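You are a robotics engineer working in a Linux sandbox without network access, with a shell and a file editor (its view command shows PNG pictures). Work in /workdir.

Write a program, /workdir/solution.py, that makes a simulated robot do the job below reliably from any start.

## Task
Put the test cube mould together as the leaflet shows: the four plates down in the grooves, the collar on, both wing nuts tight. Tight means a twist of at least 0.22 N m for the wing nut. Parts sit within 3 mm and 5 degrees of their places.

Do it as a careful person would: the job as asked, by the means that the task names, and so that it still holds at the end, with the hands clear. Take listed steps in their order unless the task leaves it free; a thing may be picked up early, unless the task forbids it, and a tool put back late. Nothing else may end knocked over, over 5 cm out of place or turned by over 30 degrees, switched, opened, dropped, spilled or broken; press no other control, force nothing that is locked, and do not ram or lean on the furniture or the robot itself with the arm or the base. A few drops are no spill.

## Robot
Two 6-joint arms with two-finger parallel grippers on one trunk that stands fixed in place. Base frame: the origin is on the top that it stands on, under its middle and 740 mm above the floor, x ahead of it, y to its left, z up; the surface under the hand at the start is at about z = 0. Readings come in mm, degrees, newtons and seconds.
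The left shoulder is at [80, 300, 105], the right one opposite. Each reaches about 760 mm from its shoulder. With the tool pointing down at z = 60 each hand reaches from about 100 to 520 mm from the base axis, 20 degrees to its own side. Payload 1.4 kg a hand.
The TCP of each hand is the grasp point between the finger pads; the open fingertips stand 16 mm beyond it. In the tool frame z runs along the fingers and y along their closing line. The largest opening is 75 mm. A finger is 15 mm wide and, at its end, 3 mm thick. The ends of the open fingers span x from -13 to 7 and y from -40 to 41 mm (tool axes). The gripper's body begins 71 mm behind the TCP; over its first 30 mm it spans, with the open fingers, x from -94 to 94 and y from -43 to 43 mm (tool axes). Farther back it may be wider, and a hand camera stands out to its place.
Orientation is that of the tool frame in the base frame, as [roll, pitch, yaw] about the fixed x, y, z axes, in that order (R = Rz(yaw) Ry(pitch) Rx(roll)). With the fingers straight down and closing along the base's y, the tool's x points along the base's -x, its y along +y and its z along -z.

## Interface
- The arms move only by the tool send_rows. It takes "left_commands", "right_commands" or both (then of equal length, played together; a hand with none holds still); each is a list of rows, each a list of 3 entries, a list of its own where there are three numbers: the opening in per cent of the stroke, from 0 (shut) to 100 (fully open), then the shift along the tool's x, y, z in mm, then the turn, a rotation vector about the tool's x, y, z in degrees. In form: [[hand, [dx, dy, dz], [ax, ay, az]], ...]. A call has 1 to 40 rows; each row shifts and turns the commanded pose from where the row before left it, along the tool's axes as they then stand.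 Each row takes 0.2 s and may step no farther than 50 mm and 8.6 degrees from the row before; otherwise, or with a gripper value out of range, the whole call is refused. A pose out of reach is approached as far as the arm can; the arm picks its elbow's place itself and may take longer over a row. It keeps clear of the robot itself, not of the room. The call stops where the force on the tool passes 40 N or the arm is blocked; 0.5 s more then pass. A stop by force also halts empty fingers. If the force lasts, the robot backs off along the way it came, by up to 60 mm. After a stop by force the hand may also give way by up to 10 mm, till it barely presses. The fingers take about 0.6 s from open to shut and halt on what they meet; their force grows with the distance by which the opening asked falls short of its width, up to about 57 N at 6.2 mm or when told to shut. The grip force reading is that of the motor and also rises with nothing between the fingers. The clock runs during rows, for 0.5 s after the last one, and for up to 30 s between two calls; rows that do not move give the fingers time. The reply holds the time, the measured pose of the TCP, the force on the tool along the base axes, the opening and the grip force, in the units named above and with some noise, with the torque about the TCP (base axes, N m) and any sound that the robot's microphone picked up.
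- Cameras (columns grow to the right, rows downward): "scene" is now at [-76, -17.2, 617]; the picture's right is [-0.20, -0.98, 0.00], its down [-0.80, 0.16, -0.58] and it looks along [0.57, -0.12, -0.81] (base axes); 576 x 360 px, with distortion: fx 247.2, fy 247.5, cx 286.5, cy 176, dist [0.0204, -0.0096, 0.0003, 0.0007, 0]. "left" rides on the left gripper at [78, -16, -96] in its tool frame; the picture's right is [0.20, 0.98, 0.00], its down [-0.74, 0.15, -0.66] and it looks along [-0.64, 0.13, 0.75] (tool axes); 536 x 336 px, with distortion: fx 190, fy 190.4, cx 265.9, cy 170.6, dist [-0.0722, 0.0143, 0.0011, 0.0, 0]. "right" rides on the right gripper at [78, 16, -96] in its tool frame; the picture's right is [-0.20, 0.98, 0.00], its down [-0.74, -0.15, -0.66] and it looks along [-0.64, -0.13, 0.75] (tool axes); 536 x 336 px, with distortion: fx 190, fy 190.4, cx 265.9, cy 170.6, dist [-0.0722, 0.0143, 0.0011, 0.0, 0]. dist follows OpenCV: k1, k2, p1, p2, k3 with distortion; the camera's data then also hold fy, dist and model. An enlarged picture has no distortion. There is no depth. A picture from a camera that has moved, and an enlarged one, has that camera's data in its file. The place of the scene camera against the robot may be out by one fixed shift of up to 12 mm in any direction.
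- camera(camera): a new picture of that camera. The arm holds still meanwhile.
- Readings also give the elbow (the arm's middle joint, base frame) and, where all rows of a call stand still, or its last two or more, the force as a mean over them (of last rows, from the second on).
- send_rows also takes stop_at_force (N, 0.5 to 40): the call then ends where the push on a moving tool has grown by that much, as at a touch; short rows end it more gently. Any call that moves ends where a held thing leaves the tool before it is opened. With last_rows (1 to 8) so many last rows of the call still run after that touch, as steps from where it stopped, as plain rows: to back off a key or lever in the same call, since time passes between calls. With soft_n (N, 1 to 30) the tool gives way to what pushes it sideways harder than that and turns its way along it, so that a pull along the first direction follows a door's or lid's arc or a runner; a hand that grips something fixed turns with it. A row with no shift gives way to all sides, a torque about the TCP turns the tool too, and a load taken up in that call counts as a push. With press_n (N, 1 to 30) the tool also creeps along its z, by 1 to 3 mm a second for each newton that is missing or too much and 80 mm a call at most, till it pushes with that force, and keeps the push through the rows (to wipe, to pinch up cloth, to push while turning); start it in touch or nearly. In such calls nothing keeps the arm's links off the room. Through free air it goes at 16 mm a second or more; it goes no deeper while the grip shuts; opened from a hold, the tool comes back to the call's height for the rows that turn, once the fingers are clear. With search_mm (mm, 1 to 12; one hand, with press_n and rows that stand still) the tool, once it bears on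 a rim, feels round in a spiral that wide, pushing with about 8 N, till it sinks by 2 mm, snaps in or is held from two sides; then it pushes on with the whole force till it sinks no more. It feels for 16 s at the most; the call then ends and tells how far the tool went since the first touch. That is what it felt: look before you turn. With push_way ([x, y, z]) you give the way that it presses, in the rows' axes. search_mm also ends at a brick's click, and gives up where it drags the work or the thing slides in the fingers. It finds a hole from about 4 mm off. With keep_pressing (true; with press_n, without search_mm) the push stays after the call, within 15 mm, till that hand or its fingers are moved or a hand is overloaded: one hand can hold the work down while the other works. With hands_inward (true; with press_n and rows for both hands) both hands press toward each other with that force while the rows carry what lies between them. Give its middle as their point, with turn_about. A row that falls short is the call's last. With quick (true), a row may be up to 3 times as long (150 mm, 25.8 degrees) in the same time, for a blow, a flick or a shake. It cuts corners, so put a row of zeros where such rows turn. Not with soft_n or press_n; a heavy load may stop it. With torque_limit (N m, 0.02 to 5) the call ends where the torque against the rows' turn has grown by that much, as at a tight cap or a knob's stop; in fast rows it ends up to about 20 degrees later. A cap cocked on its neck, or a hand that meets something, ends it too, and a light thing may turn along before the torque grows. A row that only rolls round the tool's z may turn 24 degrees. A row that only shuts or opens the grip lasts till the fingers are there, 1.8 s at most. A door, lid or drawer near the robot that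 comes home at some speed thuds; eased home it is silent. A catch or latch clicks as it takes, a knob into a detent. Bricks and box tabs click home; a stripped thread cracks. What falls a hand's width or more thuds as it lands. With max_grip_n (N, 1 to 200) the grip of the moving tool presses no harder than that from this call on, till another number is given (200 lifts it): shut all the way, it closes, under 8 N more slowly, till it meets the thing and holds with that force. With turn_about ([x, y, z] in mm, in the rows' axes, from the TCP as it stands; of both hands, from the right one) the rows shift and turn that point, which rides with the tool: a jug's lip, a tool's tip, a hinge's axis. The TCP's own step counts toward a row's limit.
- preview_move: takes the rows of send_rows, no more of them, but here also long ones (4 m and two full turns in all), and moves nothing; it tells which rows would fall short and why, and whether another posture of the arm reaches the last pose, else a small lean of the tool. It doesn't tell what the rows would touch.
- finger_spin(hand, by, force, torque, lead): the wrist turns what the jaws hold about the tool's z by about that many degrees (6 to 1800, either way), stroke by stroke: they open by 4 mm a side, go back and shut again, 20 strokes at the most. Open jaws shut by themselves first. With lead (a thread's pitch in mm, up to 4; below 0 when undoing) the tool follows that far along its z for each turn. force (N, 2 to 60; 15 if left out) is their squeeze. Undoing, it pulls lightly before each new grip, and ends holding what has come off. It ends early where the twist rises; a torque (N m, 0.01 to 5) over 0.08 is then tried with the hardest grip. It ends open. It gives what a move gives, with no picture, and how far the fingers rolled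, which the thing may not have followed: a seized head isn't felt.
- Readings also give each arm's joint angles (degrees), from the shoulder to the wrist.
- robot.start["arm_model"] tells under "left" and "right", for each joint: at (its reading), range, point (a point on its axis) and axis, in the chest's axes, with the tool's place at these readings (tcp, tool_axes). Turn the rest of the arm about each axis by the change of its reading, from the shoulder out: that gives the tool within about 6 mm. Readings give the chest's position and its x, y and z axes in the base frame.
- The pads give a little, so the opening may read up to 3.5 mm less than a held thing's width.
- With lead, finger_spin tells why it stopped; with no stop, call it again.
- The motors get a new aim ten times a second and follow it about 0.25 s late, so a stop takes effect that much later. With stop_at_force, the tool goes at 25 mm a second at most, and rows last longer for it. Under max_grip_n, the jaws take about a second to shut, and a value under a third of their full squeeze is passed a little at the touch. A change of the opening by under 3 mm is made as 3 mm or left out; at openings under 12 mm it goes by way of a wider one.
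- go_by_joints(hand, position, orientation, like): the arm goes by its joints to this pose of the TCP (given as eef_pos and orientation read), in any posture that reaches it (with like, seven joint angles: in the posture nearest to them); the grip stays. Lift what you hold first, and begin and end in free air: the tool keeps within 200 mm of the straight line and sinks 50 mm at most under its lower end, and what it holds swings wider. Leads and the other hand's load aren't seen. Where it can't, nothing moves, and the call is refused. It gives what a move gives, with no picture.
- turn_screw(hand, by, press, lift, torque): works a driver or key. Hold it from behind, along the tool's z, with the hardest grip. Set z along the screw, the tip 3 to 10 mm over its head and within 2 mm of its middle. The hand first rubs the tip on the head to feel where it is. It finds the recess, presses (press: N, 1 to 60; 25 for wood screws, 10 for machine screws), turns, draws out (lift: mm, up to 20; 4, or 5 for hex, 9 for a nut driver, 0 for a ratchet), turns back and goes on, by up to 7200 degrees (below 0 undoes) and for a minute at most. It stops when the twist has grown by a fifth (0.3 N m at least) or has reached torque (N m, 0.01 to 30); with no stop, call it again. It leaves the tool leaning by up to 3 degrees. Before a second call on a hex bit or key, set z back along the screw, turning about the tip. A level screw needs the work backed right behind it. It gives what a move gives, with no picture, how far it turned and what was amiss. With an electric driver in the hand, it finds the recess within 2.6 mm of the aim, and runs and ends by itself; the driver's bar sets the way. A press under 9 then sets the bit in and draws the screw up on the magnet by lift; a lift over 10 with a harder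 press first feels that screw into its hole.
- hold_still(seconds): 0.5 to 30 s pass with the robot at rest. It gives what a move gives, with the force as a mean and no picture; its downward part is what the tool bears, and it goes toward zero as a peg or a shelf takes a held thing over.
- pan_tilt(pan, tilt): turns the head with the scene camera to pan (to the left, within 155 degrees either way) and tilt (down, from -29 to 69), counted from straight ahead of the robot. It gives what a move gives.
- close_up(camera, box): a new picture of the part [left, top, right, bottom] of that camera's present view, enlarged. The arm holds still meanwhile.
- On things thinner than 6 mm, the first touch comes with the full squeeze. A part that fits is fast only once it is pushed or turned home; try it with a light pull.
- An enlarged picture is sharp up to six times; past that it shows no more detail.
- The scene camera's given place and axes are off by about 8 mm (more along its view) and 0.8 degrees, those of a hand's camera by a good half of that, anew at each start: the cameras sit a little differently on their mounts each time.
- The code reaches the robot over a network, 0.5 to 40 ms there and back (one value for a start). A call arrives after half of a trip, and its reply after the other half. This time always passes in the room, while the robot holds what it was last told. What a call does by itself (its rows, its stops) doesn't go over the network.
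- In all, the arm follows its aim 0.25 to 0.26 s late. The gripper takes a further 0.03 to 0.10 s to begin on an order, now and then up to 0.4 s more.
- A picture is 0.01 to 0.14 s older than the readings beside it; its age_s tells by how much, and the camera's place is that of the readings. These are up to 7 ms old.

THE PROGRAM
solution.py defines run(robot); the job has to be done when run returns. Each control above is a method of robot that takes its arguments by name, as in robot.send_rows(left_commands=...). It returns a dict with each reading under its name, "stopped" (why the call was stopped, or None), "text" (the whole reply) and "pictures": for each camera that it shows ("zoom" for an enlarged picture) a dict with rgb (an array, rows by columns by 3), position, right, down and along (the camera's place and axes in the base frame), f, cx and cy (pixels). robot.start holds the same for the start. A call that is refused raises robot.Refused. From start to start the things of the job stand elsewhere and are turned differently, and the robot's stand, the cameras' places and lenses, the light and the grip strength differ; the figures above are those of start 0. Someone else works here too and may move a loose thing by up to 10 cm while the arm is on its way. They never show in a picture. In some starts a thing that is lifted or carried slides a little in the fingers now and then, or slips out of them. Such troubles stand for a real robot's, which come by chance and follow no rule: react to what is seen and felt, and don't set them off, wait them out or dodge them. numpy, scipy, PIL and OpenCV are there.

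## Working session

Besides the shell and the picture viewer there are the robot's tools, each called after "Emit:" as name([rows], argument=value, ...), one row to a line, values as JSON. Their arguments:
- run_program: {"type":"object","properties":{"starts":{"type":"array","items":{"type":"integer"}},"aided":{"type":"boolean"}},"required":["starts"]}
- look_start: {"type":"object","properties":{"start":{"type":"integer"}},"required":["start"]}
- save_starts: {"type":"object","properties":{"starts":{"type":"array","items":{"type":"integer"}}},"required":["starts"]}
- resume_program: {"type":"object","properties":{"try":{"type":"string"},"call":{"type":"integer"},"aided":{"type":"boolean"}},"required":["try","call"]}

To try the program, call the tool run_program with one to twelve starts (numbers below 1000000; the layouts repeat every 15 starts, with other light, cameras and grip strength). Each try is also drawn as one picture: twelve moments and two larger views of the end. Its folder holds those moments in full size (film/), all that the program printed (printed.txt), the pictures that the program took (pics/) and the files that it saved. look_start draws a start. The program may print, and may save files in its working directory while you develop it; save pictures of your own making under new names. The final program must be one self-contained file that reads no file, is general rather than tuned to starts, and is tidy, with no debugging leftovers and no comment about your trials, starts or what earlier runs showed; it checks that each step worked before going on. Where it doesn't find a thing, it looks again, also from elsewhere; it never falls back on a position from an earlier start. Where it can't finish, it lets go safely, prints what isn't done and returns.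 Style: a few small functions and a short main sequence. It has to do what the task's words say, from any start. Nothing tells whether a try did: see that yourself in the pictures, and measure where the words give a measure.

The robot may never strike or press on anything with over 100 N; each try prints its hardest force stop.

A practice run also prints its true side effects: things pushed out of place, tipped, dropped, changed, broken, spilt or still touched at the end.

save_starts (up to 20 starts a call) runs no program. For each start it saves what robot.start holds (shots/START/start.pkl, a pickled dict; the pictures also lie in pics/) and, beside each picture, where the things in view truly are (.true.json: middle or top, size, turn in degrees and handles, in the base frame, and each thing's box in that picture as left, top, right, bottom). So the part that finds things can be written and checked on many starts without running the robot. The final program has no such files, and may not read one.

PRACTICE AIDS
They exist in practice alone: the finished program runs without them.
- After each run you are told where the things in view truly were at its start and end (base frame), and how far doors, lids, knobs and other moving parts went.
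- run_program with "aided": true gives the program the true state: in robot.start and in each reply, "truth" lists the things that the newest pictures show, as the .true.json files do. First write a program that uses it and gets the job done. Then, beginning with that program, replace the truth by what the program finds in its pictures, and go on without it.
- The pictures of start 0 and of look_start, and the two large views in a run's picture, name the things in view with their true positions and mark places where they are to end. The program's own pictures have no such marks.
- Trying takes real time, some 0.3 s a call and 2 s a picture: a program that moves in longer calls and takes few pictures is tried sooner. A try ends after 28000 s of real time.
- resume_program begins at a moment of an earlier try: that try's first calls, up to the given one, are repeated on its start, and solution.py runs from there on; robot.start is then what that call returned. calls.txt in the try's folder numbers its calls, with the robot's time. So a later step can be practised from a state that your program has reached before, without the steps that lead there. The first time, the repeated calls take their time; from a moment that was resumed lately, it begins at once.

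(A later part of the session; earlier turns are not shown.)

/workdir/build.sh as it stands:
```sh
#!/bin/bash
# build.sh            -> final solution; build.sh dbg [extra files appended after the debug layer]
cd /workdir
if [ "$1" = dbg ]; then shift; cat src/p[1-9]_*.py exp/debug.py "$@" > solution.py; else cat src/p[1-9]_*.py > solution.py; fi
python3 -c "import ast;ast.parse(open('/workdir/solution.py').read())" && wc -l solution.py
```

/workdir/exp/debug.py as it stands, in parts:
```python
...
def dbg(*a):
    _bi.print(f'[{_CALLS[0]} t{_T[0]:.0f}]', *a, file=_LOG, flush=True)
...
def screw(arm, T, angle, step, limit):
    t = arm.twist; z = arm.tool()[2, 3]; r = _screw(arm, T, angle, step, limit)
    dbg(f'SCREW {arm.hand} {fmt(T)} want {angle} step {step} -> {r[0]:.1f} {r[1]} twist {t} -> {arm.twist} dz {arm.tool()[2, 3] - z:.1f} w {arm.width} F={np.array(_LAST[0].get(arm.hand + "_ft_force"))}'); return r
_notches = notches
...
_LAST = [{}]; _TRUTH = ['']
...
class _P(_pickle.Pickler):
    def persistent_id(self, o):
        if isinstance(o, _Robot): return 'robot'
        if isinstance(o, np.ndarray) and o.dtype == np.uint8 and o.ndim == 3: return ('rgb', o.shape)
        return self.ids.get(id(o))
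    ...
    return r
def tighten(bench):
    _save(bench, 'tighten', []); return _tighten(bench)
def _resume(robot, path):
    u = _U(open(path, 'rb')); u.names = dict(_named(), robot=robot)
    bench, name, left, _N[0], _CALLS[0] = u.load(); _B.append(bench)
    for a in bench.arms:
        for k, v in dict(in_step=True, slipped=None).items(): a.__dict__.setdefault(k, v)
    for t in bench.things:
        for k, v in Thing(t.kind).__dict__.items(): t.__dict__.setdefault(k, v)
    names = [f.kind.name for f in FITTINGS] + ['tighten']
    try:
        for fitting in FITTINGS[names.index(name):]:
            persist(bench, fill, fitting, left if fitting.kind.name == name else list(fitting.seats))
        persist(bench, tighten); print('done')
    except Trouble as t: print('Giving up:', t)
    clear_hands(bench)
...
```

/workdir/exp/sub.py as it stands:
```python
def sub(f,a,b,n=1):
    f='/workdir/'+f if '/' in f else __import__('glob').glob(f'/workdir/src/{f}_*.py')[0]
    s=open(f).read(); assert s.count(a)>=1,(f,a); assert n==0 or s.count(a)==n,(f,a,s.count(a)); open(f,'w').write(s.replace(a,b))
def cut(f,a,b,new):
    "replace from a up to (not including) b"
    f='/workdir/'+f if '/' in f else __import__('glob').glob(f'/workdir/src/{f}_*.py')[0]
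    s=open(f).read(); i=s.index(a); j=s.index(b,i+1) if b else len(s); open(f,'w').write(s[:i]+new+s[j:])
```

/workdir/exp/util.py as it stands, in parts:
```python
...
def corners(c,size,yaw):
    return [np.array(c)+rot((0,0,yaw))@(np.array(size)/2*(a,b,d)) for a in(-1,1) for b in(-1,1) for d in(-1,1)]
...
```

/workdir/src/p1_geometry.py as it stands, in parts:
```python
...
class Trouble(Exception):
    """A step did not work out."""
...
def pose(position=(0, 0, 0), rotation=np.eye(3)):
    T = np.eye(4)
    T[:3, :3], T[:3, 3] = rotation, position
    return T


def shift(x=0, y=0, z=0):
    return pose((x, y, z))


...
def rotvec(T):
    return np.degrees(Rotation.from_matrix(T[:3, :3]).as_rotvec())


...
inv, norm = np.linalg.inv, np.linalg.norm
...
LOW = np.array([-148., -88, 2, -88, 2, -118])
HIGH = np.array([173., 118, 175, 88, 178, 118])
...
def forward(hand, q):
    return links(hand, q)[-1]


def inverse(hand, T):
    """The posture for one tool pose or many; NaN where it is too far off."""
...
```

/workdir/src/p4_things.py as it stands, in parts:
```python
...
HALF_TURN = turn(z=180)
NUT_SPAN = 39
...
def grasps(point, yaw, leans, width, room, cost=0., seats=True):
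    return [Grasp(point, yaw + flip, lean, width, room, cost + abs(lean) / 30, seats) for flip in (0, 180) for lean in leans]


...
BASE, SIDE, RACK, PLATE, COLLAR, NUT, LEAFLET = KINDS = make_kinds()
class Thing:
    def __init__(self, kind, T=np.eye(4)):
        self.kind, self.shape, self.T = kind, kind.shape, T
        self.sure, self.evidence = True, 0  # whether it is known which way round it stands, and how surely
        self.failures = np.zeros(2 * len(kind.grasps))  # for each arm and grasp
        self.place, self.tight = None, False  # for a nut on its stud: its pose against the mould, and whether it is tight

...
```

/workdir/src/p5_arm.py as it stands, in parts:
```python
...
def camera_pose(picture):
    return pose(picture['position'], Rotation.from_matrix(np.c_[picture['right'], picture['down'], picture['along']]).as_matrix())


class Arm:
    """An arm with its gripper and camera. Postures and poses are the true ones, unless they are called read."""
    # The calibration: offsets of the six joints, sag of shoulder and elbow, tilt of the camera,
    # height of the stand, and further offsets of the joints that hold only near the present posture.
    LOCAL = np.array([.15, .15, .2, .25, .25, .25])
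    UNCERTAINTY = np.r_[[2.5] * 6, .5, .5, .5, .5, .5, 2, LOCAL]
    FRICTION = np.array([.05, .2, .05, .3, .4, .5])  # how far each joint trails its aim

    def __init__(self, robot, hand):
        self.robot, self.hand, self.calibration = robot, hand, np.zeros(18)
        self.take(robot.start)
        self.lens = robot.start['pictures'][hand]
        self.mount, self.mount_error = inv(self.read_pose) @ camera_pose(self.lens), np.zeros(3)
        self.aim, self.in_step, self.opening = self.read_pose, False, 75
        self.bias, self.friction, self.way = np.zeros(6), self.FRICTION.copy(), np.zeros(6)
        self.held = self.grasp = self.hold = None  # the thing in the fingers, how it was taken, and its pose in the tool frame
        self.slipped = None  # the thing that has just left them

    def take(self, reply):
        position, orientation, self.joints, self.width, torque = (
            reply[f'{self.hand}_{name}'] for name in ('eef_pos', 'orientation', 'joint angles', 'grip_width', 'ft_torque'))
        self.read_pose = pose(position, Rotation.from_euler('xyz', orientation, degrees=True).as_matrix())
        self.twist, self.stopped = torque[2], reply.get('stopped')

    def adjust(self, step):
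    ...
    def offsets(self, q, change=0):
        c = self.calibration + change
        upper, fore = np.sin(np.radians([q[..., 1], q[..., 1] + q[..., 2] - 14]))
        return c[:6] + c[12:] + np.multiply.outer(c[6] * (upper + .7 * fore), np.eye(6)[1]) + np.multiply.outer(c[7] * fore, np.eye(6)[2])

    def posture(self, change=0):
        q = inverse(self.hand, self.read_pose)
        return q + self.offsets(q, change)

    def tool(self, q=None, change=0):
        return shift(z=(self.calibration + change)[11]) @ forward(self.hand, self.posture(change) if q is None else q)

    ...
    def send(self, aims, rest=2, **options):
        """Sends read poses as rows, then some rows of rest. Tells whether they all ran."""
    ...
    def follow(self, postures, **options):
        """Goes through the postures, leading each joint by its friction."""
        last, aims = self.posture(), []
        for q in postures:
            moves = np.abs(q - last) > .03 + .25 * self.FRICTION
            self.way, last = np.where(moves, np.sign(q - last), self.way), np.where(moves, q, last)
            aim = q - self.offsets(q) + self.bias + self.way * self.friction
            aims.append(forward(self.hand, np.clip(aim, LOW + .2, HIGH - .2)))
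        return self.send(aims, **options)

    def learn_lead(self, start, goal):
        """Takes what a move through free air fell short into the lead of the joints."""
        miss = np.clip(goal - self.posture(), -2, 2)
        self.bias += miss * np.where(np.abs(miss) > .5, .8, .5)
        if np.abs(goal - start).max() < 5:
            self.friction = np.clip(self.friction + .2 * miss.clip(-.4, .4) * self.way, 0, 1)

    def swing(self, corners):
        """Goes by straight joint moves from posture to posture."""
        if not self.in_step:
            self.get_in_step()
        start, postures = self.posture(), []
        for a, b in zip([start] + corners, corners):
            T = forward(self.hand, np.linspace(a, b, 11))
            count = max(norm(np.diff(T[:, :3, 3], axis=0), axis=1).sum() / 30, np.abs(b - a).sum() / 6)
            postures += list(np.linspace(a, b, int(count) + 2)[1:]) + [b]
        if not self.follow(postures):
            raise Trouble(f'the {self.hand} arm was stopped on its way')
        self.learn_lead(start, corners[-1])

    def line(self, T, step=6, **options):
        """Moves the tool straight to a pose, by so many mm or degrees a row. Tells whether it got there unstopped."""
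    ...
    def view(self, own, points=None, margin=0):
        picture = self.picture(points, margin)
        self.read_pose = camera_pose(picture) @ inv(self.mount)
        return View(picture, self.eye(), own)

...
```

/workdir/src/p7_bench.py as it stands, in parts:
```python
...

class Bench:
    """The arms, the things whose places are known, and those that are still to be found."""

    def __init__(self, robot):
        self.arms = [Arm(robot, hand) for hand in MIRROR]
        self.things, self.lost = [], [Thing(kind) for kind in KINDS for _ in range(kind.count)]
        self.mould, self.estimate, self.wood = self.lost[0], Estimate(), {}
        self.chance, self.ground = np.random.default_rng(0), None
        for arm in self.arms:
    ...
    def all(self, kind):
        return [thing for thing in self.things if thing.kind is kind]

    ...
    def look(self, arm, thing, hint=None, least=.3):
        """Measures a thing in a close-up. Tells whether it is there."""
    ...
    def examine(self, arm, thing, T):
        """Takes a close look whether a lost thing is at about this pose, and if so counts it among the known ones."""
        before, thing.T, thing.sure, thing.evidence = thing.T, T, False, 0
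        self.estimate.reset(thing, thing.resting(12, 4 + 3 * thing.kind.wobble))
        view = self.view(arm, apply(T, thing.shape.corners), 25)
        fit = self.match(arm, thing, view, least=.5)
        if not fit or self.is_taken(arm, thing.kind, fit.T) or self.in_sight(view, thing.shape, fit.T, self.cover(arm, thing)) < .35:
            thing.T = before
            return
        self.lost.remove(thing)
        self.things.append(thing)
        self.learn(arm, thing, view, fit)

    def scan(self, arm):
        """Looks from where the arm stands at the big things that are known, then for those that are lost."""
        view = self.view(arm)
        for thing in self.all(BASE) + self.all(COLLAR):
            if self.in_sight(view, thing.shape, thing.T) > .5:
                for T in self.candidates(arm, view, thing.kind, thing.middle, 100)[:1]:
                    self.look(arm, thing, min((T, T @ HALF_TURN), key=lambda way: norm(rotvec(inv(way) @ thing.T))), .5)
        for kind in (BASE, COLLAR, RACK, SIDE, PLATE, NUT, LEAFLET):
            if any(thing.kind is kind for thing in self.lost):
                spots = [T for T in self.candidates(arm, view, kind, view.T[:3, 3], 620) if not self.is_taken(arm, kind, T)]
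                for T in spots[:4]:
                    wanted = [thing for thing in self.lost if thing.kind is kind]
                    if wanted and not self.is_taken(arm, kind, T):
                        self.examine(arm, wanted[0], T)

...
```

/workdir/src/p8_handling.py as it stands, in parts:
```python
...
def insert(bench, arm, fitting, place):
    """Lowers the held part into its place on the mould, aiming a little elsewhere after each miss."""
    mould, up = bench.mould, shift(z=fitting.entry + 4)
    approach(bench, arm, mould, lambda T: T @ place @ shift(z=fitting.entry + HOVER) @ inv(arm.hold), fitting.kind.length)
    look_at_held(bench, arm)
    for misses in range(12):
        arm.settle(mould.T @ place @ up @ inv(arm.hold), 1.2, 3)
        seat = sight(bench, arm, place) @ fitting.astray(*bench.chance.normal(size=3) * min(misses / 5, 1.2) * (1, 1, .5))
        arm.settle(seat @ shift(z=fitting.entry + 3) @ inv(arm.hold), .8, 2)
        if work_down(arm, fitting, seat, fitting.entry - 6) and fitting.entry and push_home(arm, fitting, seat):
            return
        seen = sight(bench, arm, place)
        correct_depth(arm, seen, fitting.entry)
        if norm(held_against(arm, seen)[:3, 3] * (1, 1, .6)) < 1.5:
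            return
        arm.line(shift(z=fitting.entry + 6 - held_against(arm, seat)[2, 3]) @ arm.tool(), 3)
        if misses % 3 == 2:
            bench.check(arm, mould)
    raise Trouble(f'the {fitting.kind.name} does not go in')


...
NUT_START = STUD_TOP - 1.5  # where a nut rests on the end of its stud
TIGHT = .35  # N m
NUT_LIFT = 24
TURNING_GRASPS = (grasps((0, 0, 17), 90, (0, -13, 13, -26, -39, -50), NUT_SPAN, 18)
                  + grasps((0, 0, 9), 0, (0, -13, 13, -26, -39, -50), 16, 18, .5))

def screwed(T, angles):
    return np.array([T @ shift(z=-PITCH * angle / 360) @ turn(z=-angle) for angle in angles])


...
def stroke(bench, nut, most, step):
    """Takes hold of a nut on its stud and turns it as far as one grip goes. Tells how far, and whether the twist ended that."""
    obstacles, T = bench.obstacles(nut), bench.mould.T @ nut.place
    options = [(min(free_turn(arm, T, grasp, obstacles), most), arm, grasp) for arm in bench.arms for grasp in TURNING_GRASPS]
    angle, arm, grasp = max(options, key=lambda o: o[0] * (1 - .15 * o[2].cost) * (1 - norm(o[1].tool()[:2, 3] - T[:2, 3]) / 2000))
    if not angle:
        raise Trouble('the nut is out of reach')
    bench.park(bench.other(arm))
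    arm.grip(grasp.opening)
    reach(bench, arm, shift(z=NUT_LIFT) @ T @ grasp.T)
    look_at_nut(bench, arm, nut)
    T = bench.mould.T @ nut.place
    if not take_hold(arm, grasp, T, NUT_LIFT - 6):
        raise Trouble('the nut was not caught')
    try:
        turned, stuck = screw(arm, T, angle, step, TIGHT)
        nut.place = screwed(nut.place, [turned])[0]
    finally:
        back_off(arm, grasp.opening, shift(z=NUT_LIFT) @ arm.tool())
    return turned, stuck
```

```bash
cd /workdir && cat > exp/e1.py <<'E'
exec(open('exp/sub.py').read())
sub('p5',"LOCAL = np.array([.15, .15, .2, .25, .25, .25])","LOCAL = np.array([.1, .1, .14, .17, .17, .17])")
sub('p5',"""    FRICTION = np.array([.05, .2, .05, .3, .4, .5])  # how far each joint trails its aim
""","""    FRICTION = np.array([.05, .2, .05, .3, .4, .5])  # how far each motor trails its aim
    PLAY = np.array([.16, .07, .03, .07, .12, .07])  # how far each link trails its motor
""")
sub('p5',"""        self.robot, self.hand, self.calibration = robot, hand, np.zeros(18)
""","""        self.robot, self.hand, self.calibration, self.angles = robot, hand, np.zeros(18), np.zeros(6)
""")
sub('p5',"""        self.read_pose = pose(position, Rotation.from_euler('xyz', orientation, degrees=True).as_matrix())
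        self.twist, self.stopped = torque[2], reply.get('stopped')
""","""        self.read(pose(position, Rotation.from_euler('xyz', orientation, degrees=True).as_matrix()))
        self.twist, self.stopped = torque[2], reply.get('stopped')

    def read(self, T):
        \"\"\"Takes in a read pose of the tool. The links follow the motors only once their play is taken up.\"\"\"
        self.read_pose, self.motors = T, inverse(self.hand, T)
        self.angles = self.angles.clip(self.motors - self.PLAY, self.motors + self.PLAY)
""")
sub('p5',"""        q = inverse(self.hand, self.read_pose)
        return q + self.offsets(q, change)
""","""        return self.angles + self.offsets(self.angles, change)
""")
cut('p5','''        """Goes through the postures, leading''',"        return self.send(aims, **options)",'''        """Goes through the postures, leading each joint by its friction and play."""
        last, aims = self.posture(), []
        for q in postures:
            moves = np.abs(q - last) > .03 + .25 * self.FRICTION
            way = np.where(moves, np.sign(q - last), self.way)
            self.angles = np.where(way == self.way, self.angles, last - self.offsets(last))
            self.way, last = way, np.where(moves, q, last)
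            aim = q - self.offsets(q) + self.bias + way * (self.friction + self.PLAY)
            aims.append(forward(self.hand, np.clip(aim, LOW + .2, HIGH - .2)))
''')
sub('p5',"""        self.learn_lead(start, corners[-1])
""","""        self.learn_lead(start, corners[-1])
        self.angles = (self.angles + self.motors) / 2  # the links run on a little
""")
sub('p5',"        self.read_pose = camera_pose(picture) @ inv(self.mount)","        self.read(camera_pose(picture) @ inv(self.mount))")
sub('p8',"mould, up = bench.mould, shift(z=fitting.entry + 4)","mould, up = bench.mould, shift(z=fitting.entry + 7)")
sub('p8',"arm.line(shift(z=fitting.entry + 6 - held","arm.line(shift(z=fitting.entry + 8 - held")
sub('p8',"shift(z=fitting.entry + 3) @ inv(arm.hold), .8, 2)","shift(z=fitting.entry + 3.5) @ inv(arm.hold), .8, 2)")
sub('p8',"TIGHT = .35","TIGHT = .45")
sub('exp/debug.py',"for k, v in dict(in_step=True, slipped=None).items(): a.__dict__.setdefault(k, v)","for k, v in dict(in_step=True, slipped=None, angles=inverse(a.hand, a.read_pose)).items(): a.__dict__.setdefault(k, v)\n        a.read(a.read_pose)")
E
python3 - < exp/e1.py; grep -n "twist" src/*.py
```

```text
src/p5_arm.py:30:        self.twist, self.stopped = torque[2], reply.get('stopped')
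src/p8_handling.py:271:    """Screws the gripped nut down from T. Tells how far it turned, and whether the twist ended that."""
src/p8_handling.py:299:    """Takes hold of a nut on its stud and turns it as far as one grip goes. Tells how far, and whether the twist ended that."""
```

```bash
cd /workdir && cat > exp/e1.py <<'E'
exec(open('exp/sub.py').read())
sub('p5',"""        position, orientation, self.joints, self.width, torque = (
            reply[f'{self.hand}_{name}'] for name in ('eef_pos', 'orientation', 'joint angles', 'grip_width', 'ft_torque'))""",
"""        position, orientation, self.joints, self.width = (
            reply[f'{self.hand}_{name}'] for name in ('eef_pos', 'orientation', 'joint angles', 'grip_width'))""")
sub('p5',"self.twist, self.stopped = torque[2], reply.get('stopped')","self.stopped = reply.get('stopped')")
sub('exp/debug.py',"t = arm.twist; z","tw = lambda: _LAST[0].get(arm.hand + '_ft_torque'); t = tw(); z")
sub('exp/debug.py',"{arm.twist}","{tw()}")
sub('p8',"""TURNING_GRASPS = (grasps((0, 0, 17), 90, (0, -13, 13, -26, -39, -50), NUT_SPAN, 18)
                  + grasps((0, 0, 9), 0, (0, -13, 13, -26, -39, -50), 16, 18, .5))""",
"""TURNING_LEANS = (0, -13, 13, -26, -39, -50)
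TURNING_GRASPS = grasps((0, 0, 9), 0, TURNING_LEANS, 16, 18) + grasps((0, 0, 17), 90, TURNING_LEANS, NUT_SPAN, 18, 1.5)  # hub, wing tips""")
sub('p8',"""        nut.place = screwed(nut.place, [turned])[0]
""","""        nut.place = screwed(nut.place, [turned])[0]
        if arm.width < grasp.width - 6:
            raise Trouble('the fingers slid off the nut')
""")
sub('p4',"""        self.place, self.tight = None, False  # for a nut on its stud: its pose against the mould, and whether it is tight""",
"""        self.place, self.stalls = None, 0  # for a nut on its stud: its pose against the mould, and how often running it stalled""")
cut('p9','def tighten','def persist','''def tighten(bench):
    """Gives one of the nuts a part of a turn, taking them in turns. Tells whether both have twice refused to go further."""
    nuts = bench.all(NUT)
    nut = min(nuts, key=lambda nut: (nut.stalls, -nut.place[2, 3]))
    nut.stalls = nut.stalls + 1 if stroke(bench, nut, 60, 2)[1] else 0
    return all(nut.stalls > 1 for nut in nuts)


''')
sub('p7',"""                    self.look(arm, thing, min((T, T @ HALF_TURN), key=lambda way: norm(rotvec(inv(way) @ thing.T))), .5)""",
"""                    self.look(arm, thing, same_way(T, thing.T), .5)""")
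sub('p7',"""        before, thing.T, thing.sure, thing.evidence = thing.T, T, False, 0
""","""        before, thing.sure, thing.evidence = thing.T, thing is self.mould, 0
        thing.T = same_way(T, before) if thing.sure else T
""")
sub('p7',"""class Bench:""",'''def same_way(T, before):
    """The pose of a thing whose ends look alike, turned round if that is more as it was before."""
    return T if T[:2, 0] @ before[:2, 0] > 0 else T @ HALF_TURN


class Bench:''')
E
python3 - < exp/e1.py; ./build.sh dbg; cat exp/layouts.py
```

```text
1757 solution.py
import json,glob,os
def truth(s):
    th={}
    for k in (s%15,s%15+15,s%15+30,s%15+45):
      for c in ('scene','left','right'):
        f=f'/workdir/shots/{k}/pics/000_{c}.true.json'
        if os.path.exists(f):
          for t in json.load(open(f))['things']: th[(t['name'],tuple(t['centre']))]=t
    return list(th.values())
```

Emit:
run_program(starts=[0,1,2,3,5,6,7,8,9,11,13,14])

```text
start 0: the program ran to its end; ended at 1867 s after 732 calls; force stops 0; side effects: none; picture: runs/025_start0/film.png
truly, at the start (base frame, mm): mould base middle [312.0, 25.0, 44.0], turned 99.0 degrees; grooved side middle [115.0, 43.0, 25.0], turned -85.0 degrees; grooved side middle [363.0, 349.0, 25.0], turned 5.0 degrees; cross plate middle [235.0, -224.0, 29.0], turned -90.0 degrees; cross plate middle [235.0, -268.0, 29.0], turned -90.0 degrees; cross plate middle [235.0, -312.0, 29.0], turned -90.0 degrees; cross plate middle [235.0, -356.0, 29.0], turned -90.0 degrees; filling collar middle [456.0, -260.0, 10.0], turned 87.0 degrees; wing nut middle [122.0, 212.0, 8.0], turned -79.0 degrees; wing nut middle [501.0, 101.0, 8.0], turned -107.0 degrees; leaflet middle [673.0, 77.0, 133.0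], turned -87.0 degrees
truly, at the end (base frame, mm): mould base middle [312.0, 25.0, 44.0], turned 99.0 degrees; grooved side middle [341.0, 30.0, 33.0], turned -81.0 degrees; grooved side middle [283.0, 20.0, 33.0], turned 99.0 degrees; cross plate middle [316.0, -2.0, 33.0], turned -80.0 degrees; cross plate middle [307.0, 53.0, 33.0], turned 100.0 degrees; cross plate middle [325.0, -58.0, 33.0], turned -80.0 degrees; cross plate middle [298.0, 108.0, 33.0], turned -80.0 degrees; filling collar middle [311.0, 24.0, 68.0], turned 99.0 degrees; wing nut middle [122.0, 212.0, 8.0], turned -79.0 degrees; wing nut middle [293.0, 143.0, 90.0], turned 54.0 degrees
Giving up: too much has gone wrong. Not done: 1 x nut, tightening the nuts

start 1: the program ran to its end; ended at 1271 s after 521 calls; force stops 0; side effects: none; picture: runs/025_start1/film.png
truly, at the start (base frame, mm): mould base middle [350.0, 245.0, 44.0], turned 172.0 degrees; grooved side middle [325.0, 475.0, 25.0], turned -89.0 degrees; grooved side middle [141.0, 479.0, 25.0], turned 9.0 degrees; cross plate middle [235.0, -24.0, 29.0], turned -90.0 degrees; cross plate middle [235.0, -68.0, 29.0], turned -90.0 degrees; cross plate middle [235.0, -112.0, 29.0], turned -90.0 degrees; cross plate middle [235.0, -156.0, 29.0], turned -90.0 degrees; filling collar middle [428.0, 11.0, 10.0], turned -122.0 degrees; wing nut middle [491.0, 385.0, 8.0], turned 50.0 degrees; wing nut middle [437.0, 435.0, 8.0], turned 85.0 degrees; leaflet middle [672.0, 149.0, 133.0], turned -86.0 degrees
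truly, at the end (base frame, mm): mould base middle [343.0, 246.0, 44.0], turned 171.0 degrees; grooved side middle [339.0, 217.0, 33.0], turned 171.0 degrees; grooved side middle [347.0, 276.0, 33.0], turned -9.0 degrees; cross plate middle [426.0, 234.0, 33.0], turned 172.0 degrees; cross plate middle [315.0, 250.0, 33.0], turned 172.0 degrees; cross plate middle [370.0, 242.0, 33.0], turned 172.0 degrees; cross plate middle [260.0, 259.0, 33.0], turned -8.0 degrees; filling collar middle [342.0, 247.0, 68.0], turned -9.0 degrees; wing nut middle [491.0, 385.0, 8.0], turned 50.0 degrees; wing nut middle [522.0, 229.0, 12.0], turned -91.0 degrees; leaflet middle [672.0, 149.0, 133.0], turned -86.0 degrees
Giving up: too much has gone wrong. Not done: 2 x nut, tightening the nuts

start 2: the program ran to its end; ended at 5173 s after 1987 calls; force stops 0; side effects: none; picture: runs/025_start2/film.png
truly, at the start (base frame, mm): mould base middle [282.0, 14.0, 44.0], turned 147.0 degrees; grooved side middle [404.0, 270.0, 25.0], turned -120.0 degrees; grooved side middle [177.0, 383.0, 25.0], turned 93.0 degrees; cross plate middle [235.0, -124.0, 29.0], turned -90.0 degrees; cross plate middle [235.0, -168.0, 29.0], turned -90.0 degrees; cross plate middle [235.0, -212.0, 29.0], turned -90.0 degrees; cross plate middle [235.0, -256.0, 29.0], turned -90.0 degrees; filling collar middle [416.0, -217.0, 10.0], turned 18.0 degrees; wing nut middle [266.0, 360.0, 8.0], turned 111.0 degrees; wing nut middle [294.0, 213.0, 8.0], turned -118.0 degrees; leaflet middle [665.0, 217.0, 133.0], turned -87.0 degrees
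truly, at the end (base frame, mm): mould base middle [284.0, 20.0, 44.0], turned 150.0 degrees; grooved side middle [269.0, -5.0, 33.0], turned 150.0 degrees; grooved side middle [299.0, 46.0, 33.0], turned -30.0 degrees; cross plate middle [308.0, 7.0, 33.0], turned -30.0 degrees; cross plate middle [260.0, 34.0, 33.0], turned 150.0 degrees; cross plate middle [357.0, -21.0, 33.0], turned 150.0 degrees; cross plate middle [211.0, 62.0, 33.0], turned -30.0 degrees; filling collar middle [284.0, 21.0, 68.0], turned -30.0 degrees; wing nut middle [387.0, -40.0, 98.0], turned -123.0 degrees; wing nut middle [180.0, 81.0, 90.0], turned 134.0 degrees; leaflet middle [665.0, 217.0, 133.0], turned -87.0 degrees
Giving up: too much has gone wrong. Not done: 1 x nut, tightening the nuts

start 3: the program ran to its end; ended at 1169 s after 441 calls; force stops 0; side effects: mould nut1 is still touched; picture: runs/025_start3/film.png
truly, at the start (base frame, mm): mould base middle [166.0, 89.0, 44.0], turned -100.0 degrees; grooved side middle [331.0, 433.0, 25.0], turned -86.0 degrees; grooved side middle [495.0, 287.0, 25.0], turned -79.0 degrees; cross plate middle [235.0, -124.0, 29.0], turned -90.0 degrees; cross plate middle [235.0, -168.0, 29.0], turned -90.0 degrees; cross plate middle [235.0, -212.0, 29.0], turned -90.0 degrees; cross plate middle [235.0, -256.0, 29.0], turned -90.0 degrees; filling collar middle [351.0, 84.0, 10.0], turned -114.0 degrees; wing nut middle [351.0, 257.0, 8.0], turned 131.0 degrees; wing nut middle [196.0, 326.0, 8.0], turned 89.0 degrees; leaflet middle [675.0, 12.0, 133.0], turned -89.0 degrees
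truly, at the end (base frame, mm): mould base middle [166.0, 89.0, 44.0], turned -100.0 degrees; grooved side middle [137.0, 94.0, 33.0], turned 80.0 degrees; grooved side middle [195.0, 84.0, 33.0], turned -100.0 degrees; cross plate middle [171.0, 116.0, 33.0], turned -100.0 degrees; cross plate middle [151.0, 6.0, 33.0], turned -99.0 degrees; cross plate middle [161.0, 61.0, 33.0], turned -100.0 degrees; cross plate middle [181.0, 172.0, 33.0], turned -100.0 degrees; filling collar middle [166.0, 90.0, 68.0], turned -100.0 degrees; wing nut middle [351.0, 257.0, 8.0], turned 131.0 degrees; wing nut middle [203.0, 327.0, 33.0], turned 88.0 degrees
Giving up: too much has gone wrong. Not done: 2 x nut, tightening the nuts
The hands may not be clear: no place found to set the nut down

start 5: the program ran to its end; ended at 2027 s after 620 calls; force stops 0; side effects: none; picture: runs/025_start5/film.png
truly, at the start (base frame, mm): mould base middle [267.0, 290.0, 44.0], turned -93.0 degrees; grooved side middle [439.0, 664.0, 25.0], turned -116.0 degrees; grooved side middle [31.0, 590.0, 25.0], turned 123.0 degrees; cross plate middle [235.0, 76.0, 29.0], turned -90.0 degrees; cross plate middle [235.0, 32.0, 29.0], turned -90.0 degrees; cross plate middle [235.0, -12.0, 29.0], turned -90.0 degrees; cross plate middle [235.0, -56.0, 29.0], turned -90.0 degrees; filling collar middle [458.0, 122.0, 10.0], turned -72.0 degrees; wing nut middle [410.0, 378.0, 8.0], turned 174.0 degrees; leaflet middle [681.0, 346.0, 133.0], turned -91.0 degrees
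truly, at the end (base frame, mm): mould base middle [267.0, 290.0, 44.0], turned -93.0 degrees; grooved side middle [267.0, 290.0, 19.0], turned 87.0 degrees; grooved side middle [297.0, 289.0, 33.0], turned -93.0 degrees; cross plate middle [235.0, 76.0, 29.0], turned -90.0 degrees; cross plate middle [235.0, 32.0, 29.0], turned -90.0 degrees; cross plate middle [235.0, -12.0, 29.0], turned -90.0 degrees; cross plate middle [235.0, -56.0, 29.0], turned -90.0 degrees; filling collar middle [458.0, 122.0, 10.0], turned -72.0 degrees; wing nut middle [410.0, 378.0, 8.0], turned 174.0 degrees; leaflet middle [681.0, 346.0, 133.0], turned -91.0 degrees
Giving up: too much has gone wrong. Not done: 1 x side, 4 x plate, 1 x collar, 2 x nut, tightening the nuts

start 6: the program ran to its end; ended at 1154 s after 424 calls; force stops 0; side effects: none; picture: runs/025_start6/film.png
truly, at the start (base frame, mm): mould base middle [340.0, -79.0, 44.0], turned 117.0 degrees; grooved side middle [123.0, 98.0, 25.0], turned 134.0 degrees; grooved side middle [0.0, -142.0, 25.0], turned 58.0 degrees; cross plate middle [466.0, -346.0, 29.0], turned -45.0 degrees; cross plate middle [497.0, -377.0, 29.0], turned -45.0 degrees; cross plate middle [528.0, -408.0, 29.0], turned -45.0 degrees; cross plate middle [559.0, -439.0, 29.0], turned -45.0 degrees; filling collar middle [666.0, -278.0, 10.0], turned -73.0 degrees; wing nut middle [221.0, 66.0, 8.0], turned 153.0 degrees; wing nut middle [354.0, 126.0, 8.0], turned -76.0 degrees; leaflet middle [609.0, 149.0, 133.0], turned -44.0 degrees
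truly, at the end (base frame, mm): mould base middle [340.0, -79.0, 44.0], turned 117.0 degrees; grooved side middle [314.0, -92.0, 33.0], turned 117.0 degrees; grooved side middle [366.0, -65.0, 33.0], turned -63.0 degrees; cross plate middle [353.0, -104.0, 33.0], turned -63.0 degrees; cross plate middle [327.0, -54.0, 33.0], turned -63.0 degrees; cross plate middle [302.0, -4.0, 33.0], turned -63.0 degrees; cross plate middle [379.0, -153.0, 33.0], turned -61.0 degrees; filling collar middle [666.0, -278.0, 10.0], turned -73.0 degrees; wing nut middle [221.0, 66.0, 8.0], turned 153.0 degrees; wing nut middle [354.0, 126.0, 8.0], turned -76.0 degrees; leaflet middle [609.0, 149.0, 133.0], turned -44.0 degrees
Giving up: too much has gone wrong. Not done: 1 x collar, 2 x nut, tightening the nuts

start 7: the program ran to its end; ended at 2749 s after 1139 calls; force stops 0; side effects: none; picture: runs/025_start7/film.png
truly, at the start (base frame, mm): mould base middle [380.0, -42.0, 44.0], turned -27.0 degrees; grooved side middle [257.0, 191.0, 25.0], turned -117.0 degrees; grooved side middle [132.0, 27.0, 25.0], turned 92.0 degrees; cross plate middle [235.0, -224.0, 29.0], turned -90.0 degrees; cross plate middle [235.0, -268.0, 29.0], turned -90.0 degrees; cross plate middle [235.0, -312.0, 29.0], turned -90.0 degrees; cross plate middle [235.0, -356.0, 29.0], turned -90.0 degrees; filling collar middle [434.0, -328.0, 10.0], turned 3.0 degrees; wing nut middle [418.0, 273.0, 8.0], turned -8.0 degrees; wing nut middle [385.0, 115.0, 8.0], turned -147.0 degrees; leaflet middle [649.0, -51.0, 133.0], turned -88.0 degrees
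truly, at the end (base frame, mm): mould base middle [409.0, -31.0, 44.0], turned -19.0 degrees; grooved side middle [419.0, -3.0, 33.0], turned -19.0 degrees; grooved side middle [400.0, -59.0, 33.0], turned 161.0 degrees; cross plate middle [383.0, -21.0, 33.0], turned -20.0 degrees; cross plate middle [330.0, -3.0, 33.0], turned -20.0 degrees; cross plate middle [489.0, -59.0, 33.0], turned 160.0 degrees; cross plate middle [436.0, -40.0, 33.0], turned -19.0 degrees; filling collar middle [410.0, -31.0, 68.0], turned 160.0 degrees; wing nut middle [523.0, -71.0, 90.0], turned -8.0 degrees; wing nut middle [296.0, 9.0, 90.0], turned -92.0 degrees
The mould is together and both nuts are tight.

start 8: the program ran to its end; ended at 3455 s after 1127 calls; force stops 0; side effects: none; picture: runs/025_start8/film.png
truly, at the start (base frame, mm): mould base middle [337.0, 234.0, 45.0], turned 76.0 degrees; grooved side middle [-89.0, 182.0, 25.0], turned -99.0 degrees; grooved side middle [187.0, -36.0, 25.0], turned 70.0 degrees; cross plate middle [416.0, 395.0, 29.0], turned 45.0 degrees; cross plate middle [448.0, 426.0, 29.0], turned 45.0 degrees; cross plate middle [479.0, 457.0, 29.0], turned 45.0 degrees; cross plate middle [510.0, 489.0, 29.0], turned 45.0 degrees; filling collar middle [273.0, 438.0, 10.0], turned 37.0 degrees; wing nut middle [149.0, 304.0, 8.0], turned -135.0 degrees; leaflet middle [-105.0, 496.0, 133.0], turned 47.0 degrees
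truly, at the end (base frame, mm): mould base middle [338.0, 234.0, 45.0], turned 75.0 degrees; grooved side middle [309.0, 241.0, 34.0], turned 75.0 degrees; grooved side middle [366.0, 227.0, 34.0], turned -105.0 degrees; cross plate middle [359.0, 314.0, 37.0], turned 78.0 degrees; cross plate middle [345.0, 261.0, 34.0], turned 75.0 degrees; cross plate middle [317.0, 153.0, 33.0], turned 75.0 degrees; filling collar middle [272.0, 439.0, 10.0], turned 38.0 degrees; wing nut middle [149.0, 304.0, 8.0], turned -135.0 degrees
Giving up: too much has gone wrong. Not done: 1 x plate, 1 x collar, 2 x nut, tightening the nuts

start 9: the program ran to its end; ended at 2328 s after 939 calls; force stops 0; side effects: none; picture: runs/025_start9/film.png
truly, at the start (base frame, mm): mould base middle [268.0, -175.0, 44.0], turned 13.0 degrees; grooved side middle [333.0, 182.0, 25.0], turned -70.0 degrees; grooved side middle [218.0, 154.0, 25.0], turned -94.0 degrees; cross plate middle [235.0, -324.0, 29.0], turned -90.0 degrees; cross plate middle [235.0, -368.0, 29.0], turned -90.0 degrees; cross plate middle [235.0, -412.0, 29.0], turned -90.0 degrees; cross plate middle [235.0, -456.0, 29.0], turned -90.0 degrees; filling collar middle [446.0, -395.0, 10.0], turned 16.0 degrees; leaflet middle [667.0, -65.0, 133.0], turned -91.0 degrees
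truly, at the end (base frame, mm): mould base middle [268.0, -176.0, 44.0], turned 12.0 degrees; grooved side middle [262.0, -147.0, 33.0], turned 12.0 degrees; grooved side middle [274.0, -205.0, 33.0], turned -168.0 degrees; cross plate middle [186.0, -194.0, 33.0], turned 12.0 degrees; cross plate middle [350.0, -158.0, 33.0], turned -167.0 degrees; cross plate middle [295.0, -170.0, 33.0], turned -168.0 degrees; cross plate middle [240.0, -182.0, 33.0], turned 12.0 degrees; filling collar middle [268.0, -177.0, 68.0], turned 12.0 degrees; wing nut middle [151.0, -201.0, 97.0], turned 83.0 degrees; wing nut middle [385.0, -150.0, 90.0], turned 30.0 degrees
Giving up: too much has gone wrong. Not done: 1 x nut, tightening the nuts

start 11: the program ran to its end; ended at 2186 s after 727 calls; force stops 0; side effects: none; picture: runs/025_start11/film.png
truly, at the start (base frame, mm): mould base middle [369.0, 36.0, 44.0], turned 173.0 degrees; grooved side middle [292.0, 466.0, 25.0], turned 158.0 degrees; grooved side middle [382.0, 251.0, 25.0], turned -167.0 degrees; cross plate middle [235.0, -124.0, 29.0], turned -90.0 degrees; cross plate middle [235.0, -168.0, 29.0], turned -90.0 degrees; cross plate middle [235.0, -212.0, 29.0], turned -90.0 degrees; cross plate middle [235.0, -256.0, 29.0], turned -90.0 degrees; filling collar middle [421.0, -219.0, 10.0], turned 10.0 degrees; wing nut middle [408.0, 346.0, 8.0], turned -86.0 degrees; wing nut middle [223.0, 360.0, 8.0], turned 106.0 degrees; leaflet middle [637.0, 126.0, 133.0], turned -88.0 degrees
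truly, at the end (base frame, mm): mould base middle [369.0, 36.0, 44.0], turned 173.0 degrees; grooved side middle [372.0, 65.0, 33.0], turned -7.0 degrees; grooved side middle [366.0, 6.0, 33.0], turned 173.0 degrees; cross plate middle [385.0, 34.0, 11.0], turned 170.0 degrees; cross plate middle [235.0, -168.0, 29.0], turned -90.0 degrees; cross plate middle [235.0, -212.0, 29.0], turned -90.0 degrees; cross plate middle [235.0, -256.0, 29.0], turned -90.0 degrees; filling collar middle [421.0, -219.0, 10.0], turned 10.0 degrees; wing nut middle [408.0, 346.0, 8.0], turned -86.0 degrees; wing nut middle [223.0, 360.0, 8.0], turned 106.0 degrees; leaflet middle [637.0, 126.0, 133.0], turned -88.0 degrees
Giving up: too much has gone wrong. Not done: 4 x plate, 1 x collar, 2 x nut, tightening the nuts

start 13: the program ran to its end; ended at 1906 s after 772 calls; force stops 0; side effects: none; picture: runs/025_start13/film.png
truly, at the start (base frame, mm): mould base middle [208.0, -39.0, 44.0], turned -45.0 degrees; grooved side middle [306.0, 254.0, 25.0], turned -87.0 degrees; grooved side middle [246.0, 295.0, 25.0], turned 99.0 degrees; cross plate middle [235.0, -224.0, 29.0], turned -90.0 degrees; cross plate middle [235.0, -268.0, 29.0], turned -90.0 degrees; cross plate middle [235.0, -312.0, 29.0], turned -90.0 degrees; cross plate middle [235.0, -356.0, 29.0], turned -90.0 degrees; filling collar middle [486.0, -340.0, 10.0], turned 157.0 degrees; wing nut middle [382.0, 296.0, 8.0], turned -174.0 degrees; wing nut middle [414.0, 162.0, 8.0], turned -63.0 degrees; leaflet middle [582.0, -16.0, 133.0], turned -100.0 degrees
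truly, at the end (base frame, mm): mould base middle [208.0, -38.0, 44.0], turned -45.0 degrees; grooved side middle [188.0, -59.0, 33.0], turned 135.0 degrees; grooved side middle [229.0, -17.0, 33.0], turned -45.0 degrees; cross plate middle [228.0, -58.0, 33.0], turned -44.0 degrees; cross plate middle [268.0, -98.0, 33.0], turned -45.0 degrees; cross plate middle [149.0, 21.0, 33.0], turned -45.0 degrees; cross plate middle [188.0, -18.0, 33.0], turned -45.0 degrees; filling collar middle [208.0, -39.0, 68.0], turned 135.0 degrees; wing nut middle [123.0, 47.0, 90.0], turned -56.0 degrees; wing nut middle [293.0, -123.0, 90.0], turned 156.0 degrees
The mould is together and both nuts are tight.

start 14: the program ran to its end; ended at 179 s after 49 calls; force stops 0; side effects: none; picture: runs/025_start14/film.png
truly, at the start (base frame, mm): mould base middle [258.0, -81.0, 44.0], turned 3.0 degrees; grooved side middle [272.0, 29.0, 25.0], turned -11.0 degrees; grooved side middle [333.0, 212.0, 25.0], turned 78.0 degrees; cross plate middle [235.0, -324.0, 29.0], turned -90.0 degrees; cross plate middle [235.0, -368.0, 29.0], turned -90.0 degrees; filling collar middle [455.0, -413.0, 10.0], turned 89.0 degrees; wing nut middle [179.0, 198.0, 8.0], turned -158.0 degrees; wing nut middle [419.0, 174.0, 8.0], turned -34.0 degrees; leaflet middle [593.0, 20.0, 133.0], turned -81.0 degrees
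truly, at the end (base frame, mm): mould base middle [258.0, -81.0, 44.0], turned 3.0 degrees; grooved side middle [272.0, 29.0, 25.0], turned -11.0 degrees; grooved side middle [333.0, 212.0, 25.0], turned 78.0 degrees; cross plate middle [235.0, -324.0, 29.0], turned -90.0 degrees; cross plate middle [235.0, -368.0, 29.0], turned -90.0 degrees; cross plate middle [235.0, -412.0, 29.0], turned -90.0 degrees; cross plate middle [235.0, -456.0, 29.0], turned -90.0 degrees; filling collar middle [455.0, -413.0, 10.0], turned 89.0 degrees; wing nut middle [179.0, 198.0, 8.0], turned -158.0 degrees; wing nut middle [419.0, 174.0, 8.0], turned -34.0 degrees
Giving up: not found: rack, collar. Not done: 2 x side, 4 x plate, 1 x collar, 2 x nut, tightening the nuts
```

```bash
cd /workdir && cat > over.sh <<'E'
#!/bin/bash
# over.sh RUNPREFIX : troubles and homes per start
for d in /workdir/runs/$1_start*; do echo "== $(basename $d) $(grep real $d/dbg.txt | tail -1)"; grep -E "PRINT|HOME|Traceback" $d/dbg.txt | sed -E 's/ t[0-9]+\]/]/; s/PRINT Once more: //; s/HOME /+/' | cut -c1-70 | tr '\n' ' '; echo; done
E
chmod +x over.sh; ./over.sh 025
```

```text
== 025_start0 [732 t1867] real 2517s
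[65] +side [113] +side [144] +plate [238] +plate [251] the plate slipped out of the fingers [323] +plate [423] +plate [454] +collar [632] +nut [632] no way found to move a nut [642] no way found to move a nut [649] no way found to move a nut [657] no way found to move a nut [671] no way found to move a nut [686] no way found to move a nut [701] no way found to move a nut [716] no way found to move a nut [731] no way found to move a nut [731] PRINT Giving up: too much has gone wrong. Not done: 1 x nut, tig 
== 025_start1 [521 t1268] real 1812s
[87] +side [118] +side [166] +plate [198] +plate [231] +plate [326] +plate [339] the collar was not caught [372] +collar [415] the nut was not caught [420] the nut is not where it was [465] the nut was not caught [469] the nut is not where it was [498] the nut is not where it was [503] no way found to move a nut [509] no way found to move a nut [516] no way found to move a nut [521] no way found to move a nut [521] PRINT Giving up: too much has gone wrong. Not done: 2 x nut, tig 
== 025_start11 [727 t2186] real 1930s
[57] the side slipped out of the fingers [89] the side slipped out of the fingers [125] +side [156] +side [180] the plate slipped out of the fingers [249] not found: plate [320] not found: plate [388] not found: plate [459] not found: plate [527] not found: plate [592] not found: plate [659] not found: plate [725] not found: plate [725] PRINT Giving up: too much has gone wrong. Not done: 4 x plate, 1 
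== 025_start13 [772 t1906] real 2691s
[87] +side [116] +side [145] +plate [187] +plate [233] +plate [323] +plate [355] +collar [518] +nut [696] +nut [770] PRINT The mould is together and both nuts are tight. 
== 025_start14 [49 t179] real 197s
[47] PRINT Giving up: not found: rack, collar. Not done: 2 x side, 4 x 
== 025_start2 [1987 t5173] real 6242s
[76] +side [108] +side [246] the plate does not go in [402] the plate does not go in [498] +plate [634] the plate does not go in [686] +plate [837] the plate does not go in [944] +plate [1069] +plate [1098] +collar [1111] the nut was not caught [1300] +nut [1356] the nut slipped out of the fingers [1459] not found: nut [1553] not found: nut [1649] not found: nut [1750] not found: nut [1779] no way found to move a nut [1882] not found: nut [1985] not found: nut [1985] PRINT Giving up: too much has gone wrong. Not done: 1 x nut, ti 
== 025_start3 [441 t1169] real 1856s
[69] +side [101] +side [138] +plate [183] +plate [276] +plate [400] +plate [429] +collar [441] the left arm cannot reach that far [441] no place found to set the nut down [441] no place found to set the nut down [441] no place found to set the nut down [441] no place found to set the nut down [441] no place found to set the nut down [441] no place found to set the nut down [441] no place found to set the nut down [441] no place found to set the nut down [441] PRINT Giving up: too much has gone wrong. Not done: 2 x nut, tig [441] PRINT The hands may not be clear: no place found to set the nut  
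== 025_start5 [620 t2027] real 1744s
[100] +side [120] the side slipped out of the fingers [184] not found: side [245] not found: side [310] not found: side [369] not found: side [429] not found: side [493] not found: side [555] not found: side [618] not found: side [618] PRINT Giving up: too much has gone wrong. Not done: 1 x side, 4  
== 025_start6 [424 t1154] real 1694s
[60] +side [88] +side [161] +plate [225] +plate [273] +plate [397] +plate [397] no way found to move a collar [401] no way found to move a collar [404] no way found to move a collar [407] no way found to move a collar [410] no way found to move a collar [413] no way found to move a collar [416] no way found to move a collar [419] no way found to move a collar [422] no way found to move a collar [422] PRINT Giving up: too much has gone wrong. Not done: 1 x collar,  
== 025_start7 [1139 t2749] real 3679s
[61] +side [91] +side [162] +plate [234] +plate [292] +plate [405] +plate [434] +collar [616] +nut [669] the right arm cannot reach that far [675] the right hand met something [701] the right arm cannot reach that far [708] the right hand met something [737] the right arm cannot reach that far [752] the right arm fell short of its aim [984] +nut [1125] the right arm cannot reach that far [1137] PRINT The mould is together and both nuts are tight. 
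== 025_start8 [1127 t3455] real 4526s
[114] +side [126] the left arm finds no free way [126] the left arm finds no free way [126] the left arm finds no free way [181] +side [209] +plate [222] the plate slipped out of the fingers [370] the plate does not go in [420] +plate [550] the plate does not go in [603] +plate [734] the plate does not go in [865] the plate slipped out of the fingers [930] not found: plate [994] not found: plate [1060] not found: plate [1125] not found: plate [1125] PRINT Giving up: too much has gone wrong. Not done: 1 x plate,  
== 025_start9 [939 t2328] real 2725s
[79] +side [136] +side [173] +plate [214] +plate [246] +plate [320] +plate [348] +collar [538] +nut [604] the nut slipped out of the fingers [611] no way found to move a nut [661] the nut is not where it was [677] no way found to move a nut [772] no way found to move a nut [794] no way found to move a nut [827] no way found to move a nut [840] no way found to move a nut [937] not found: nut [937] PRINT Giving up: too much has gone wrong. Not done: 1 x nut, tig 
```

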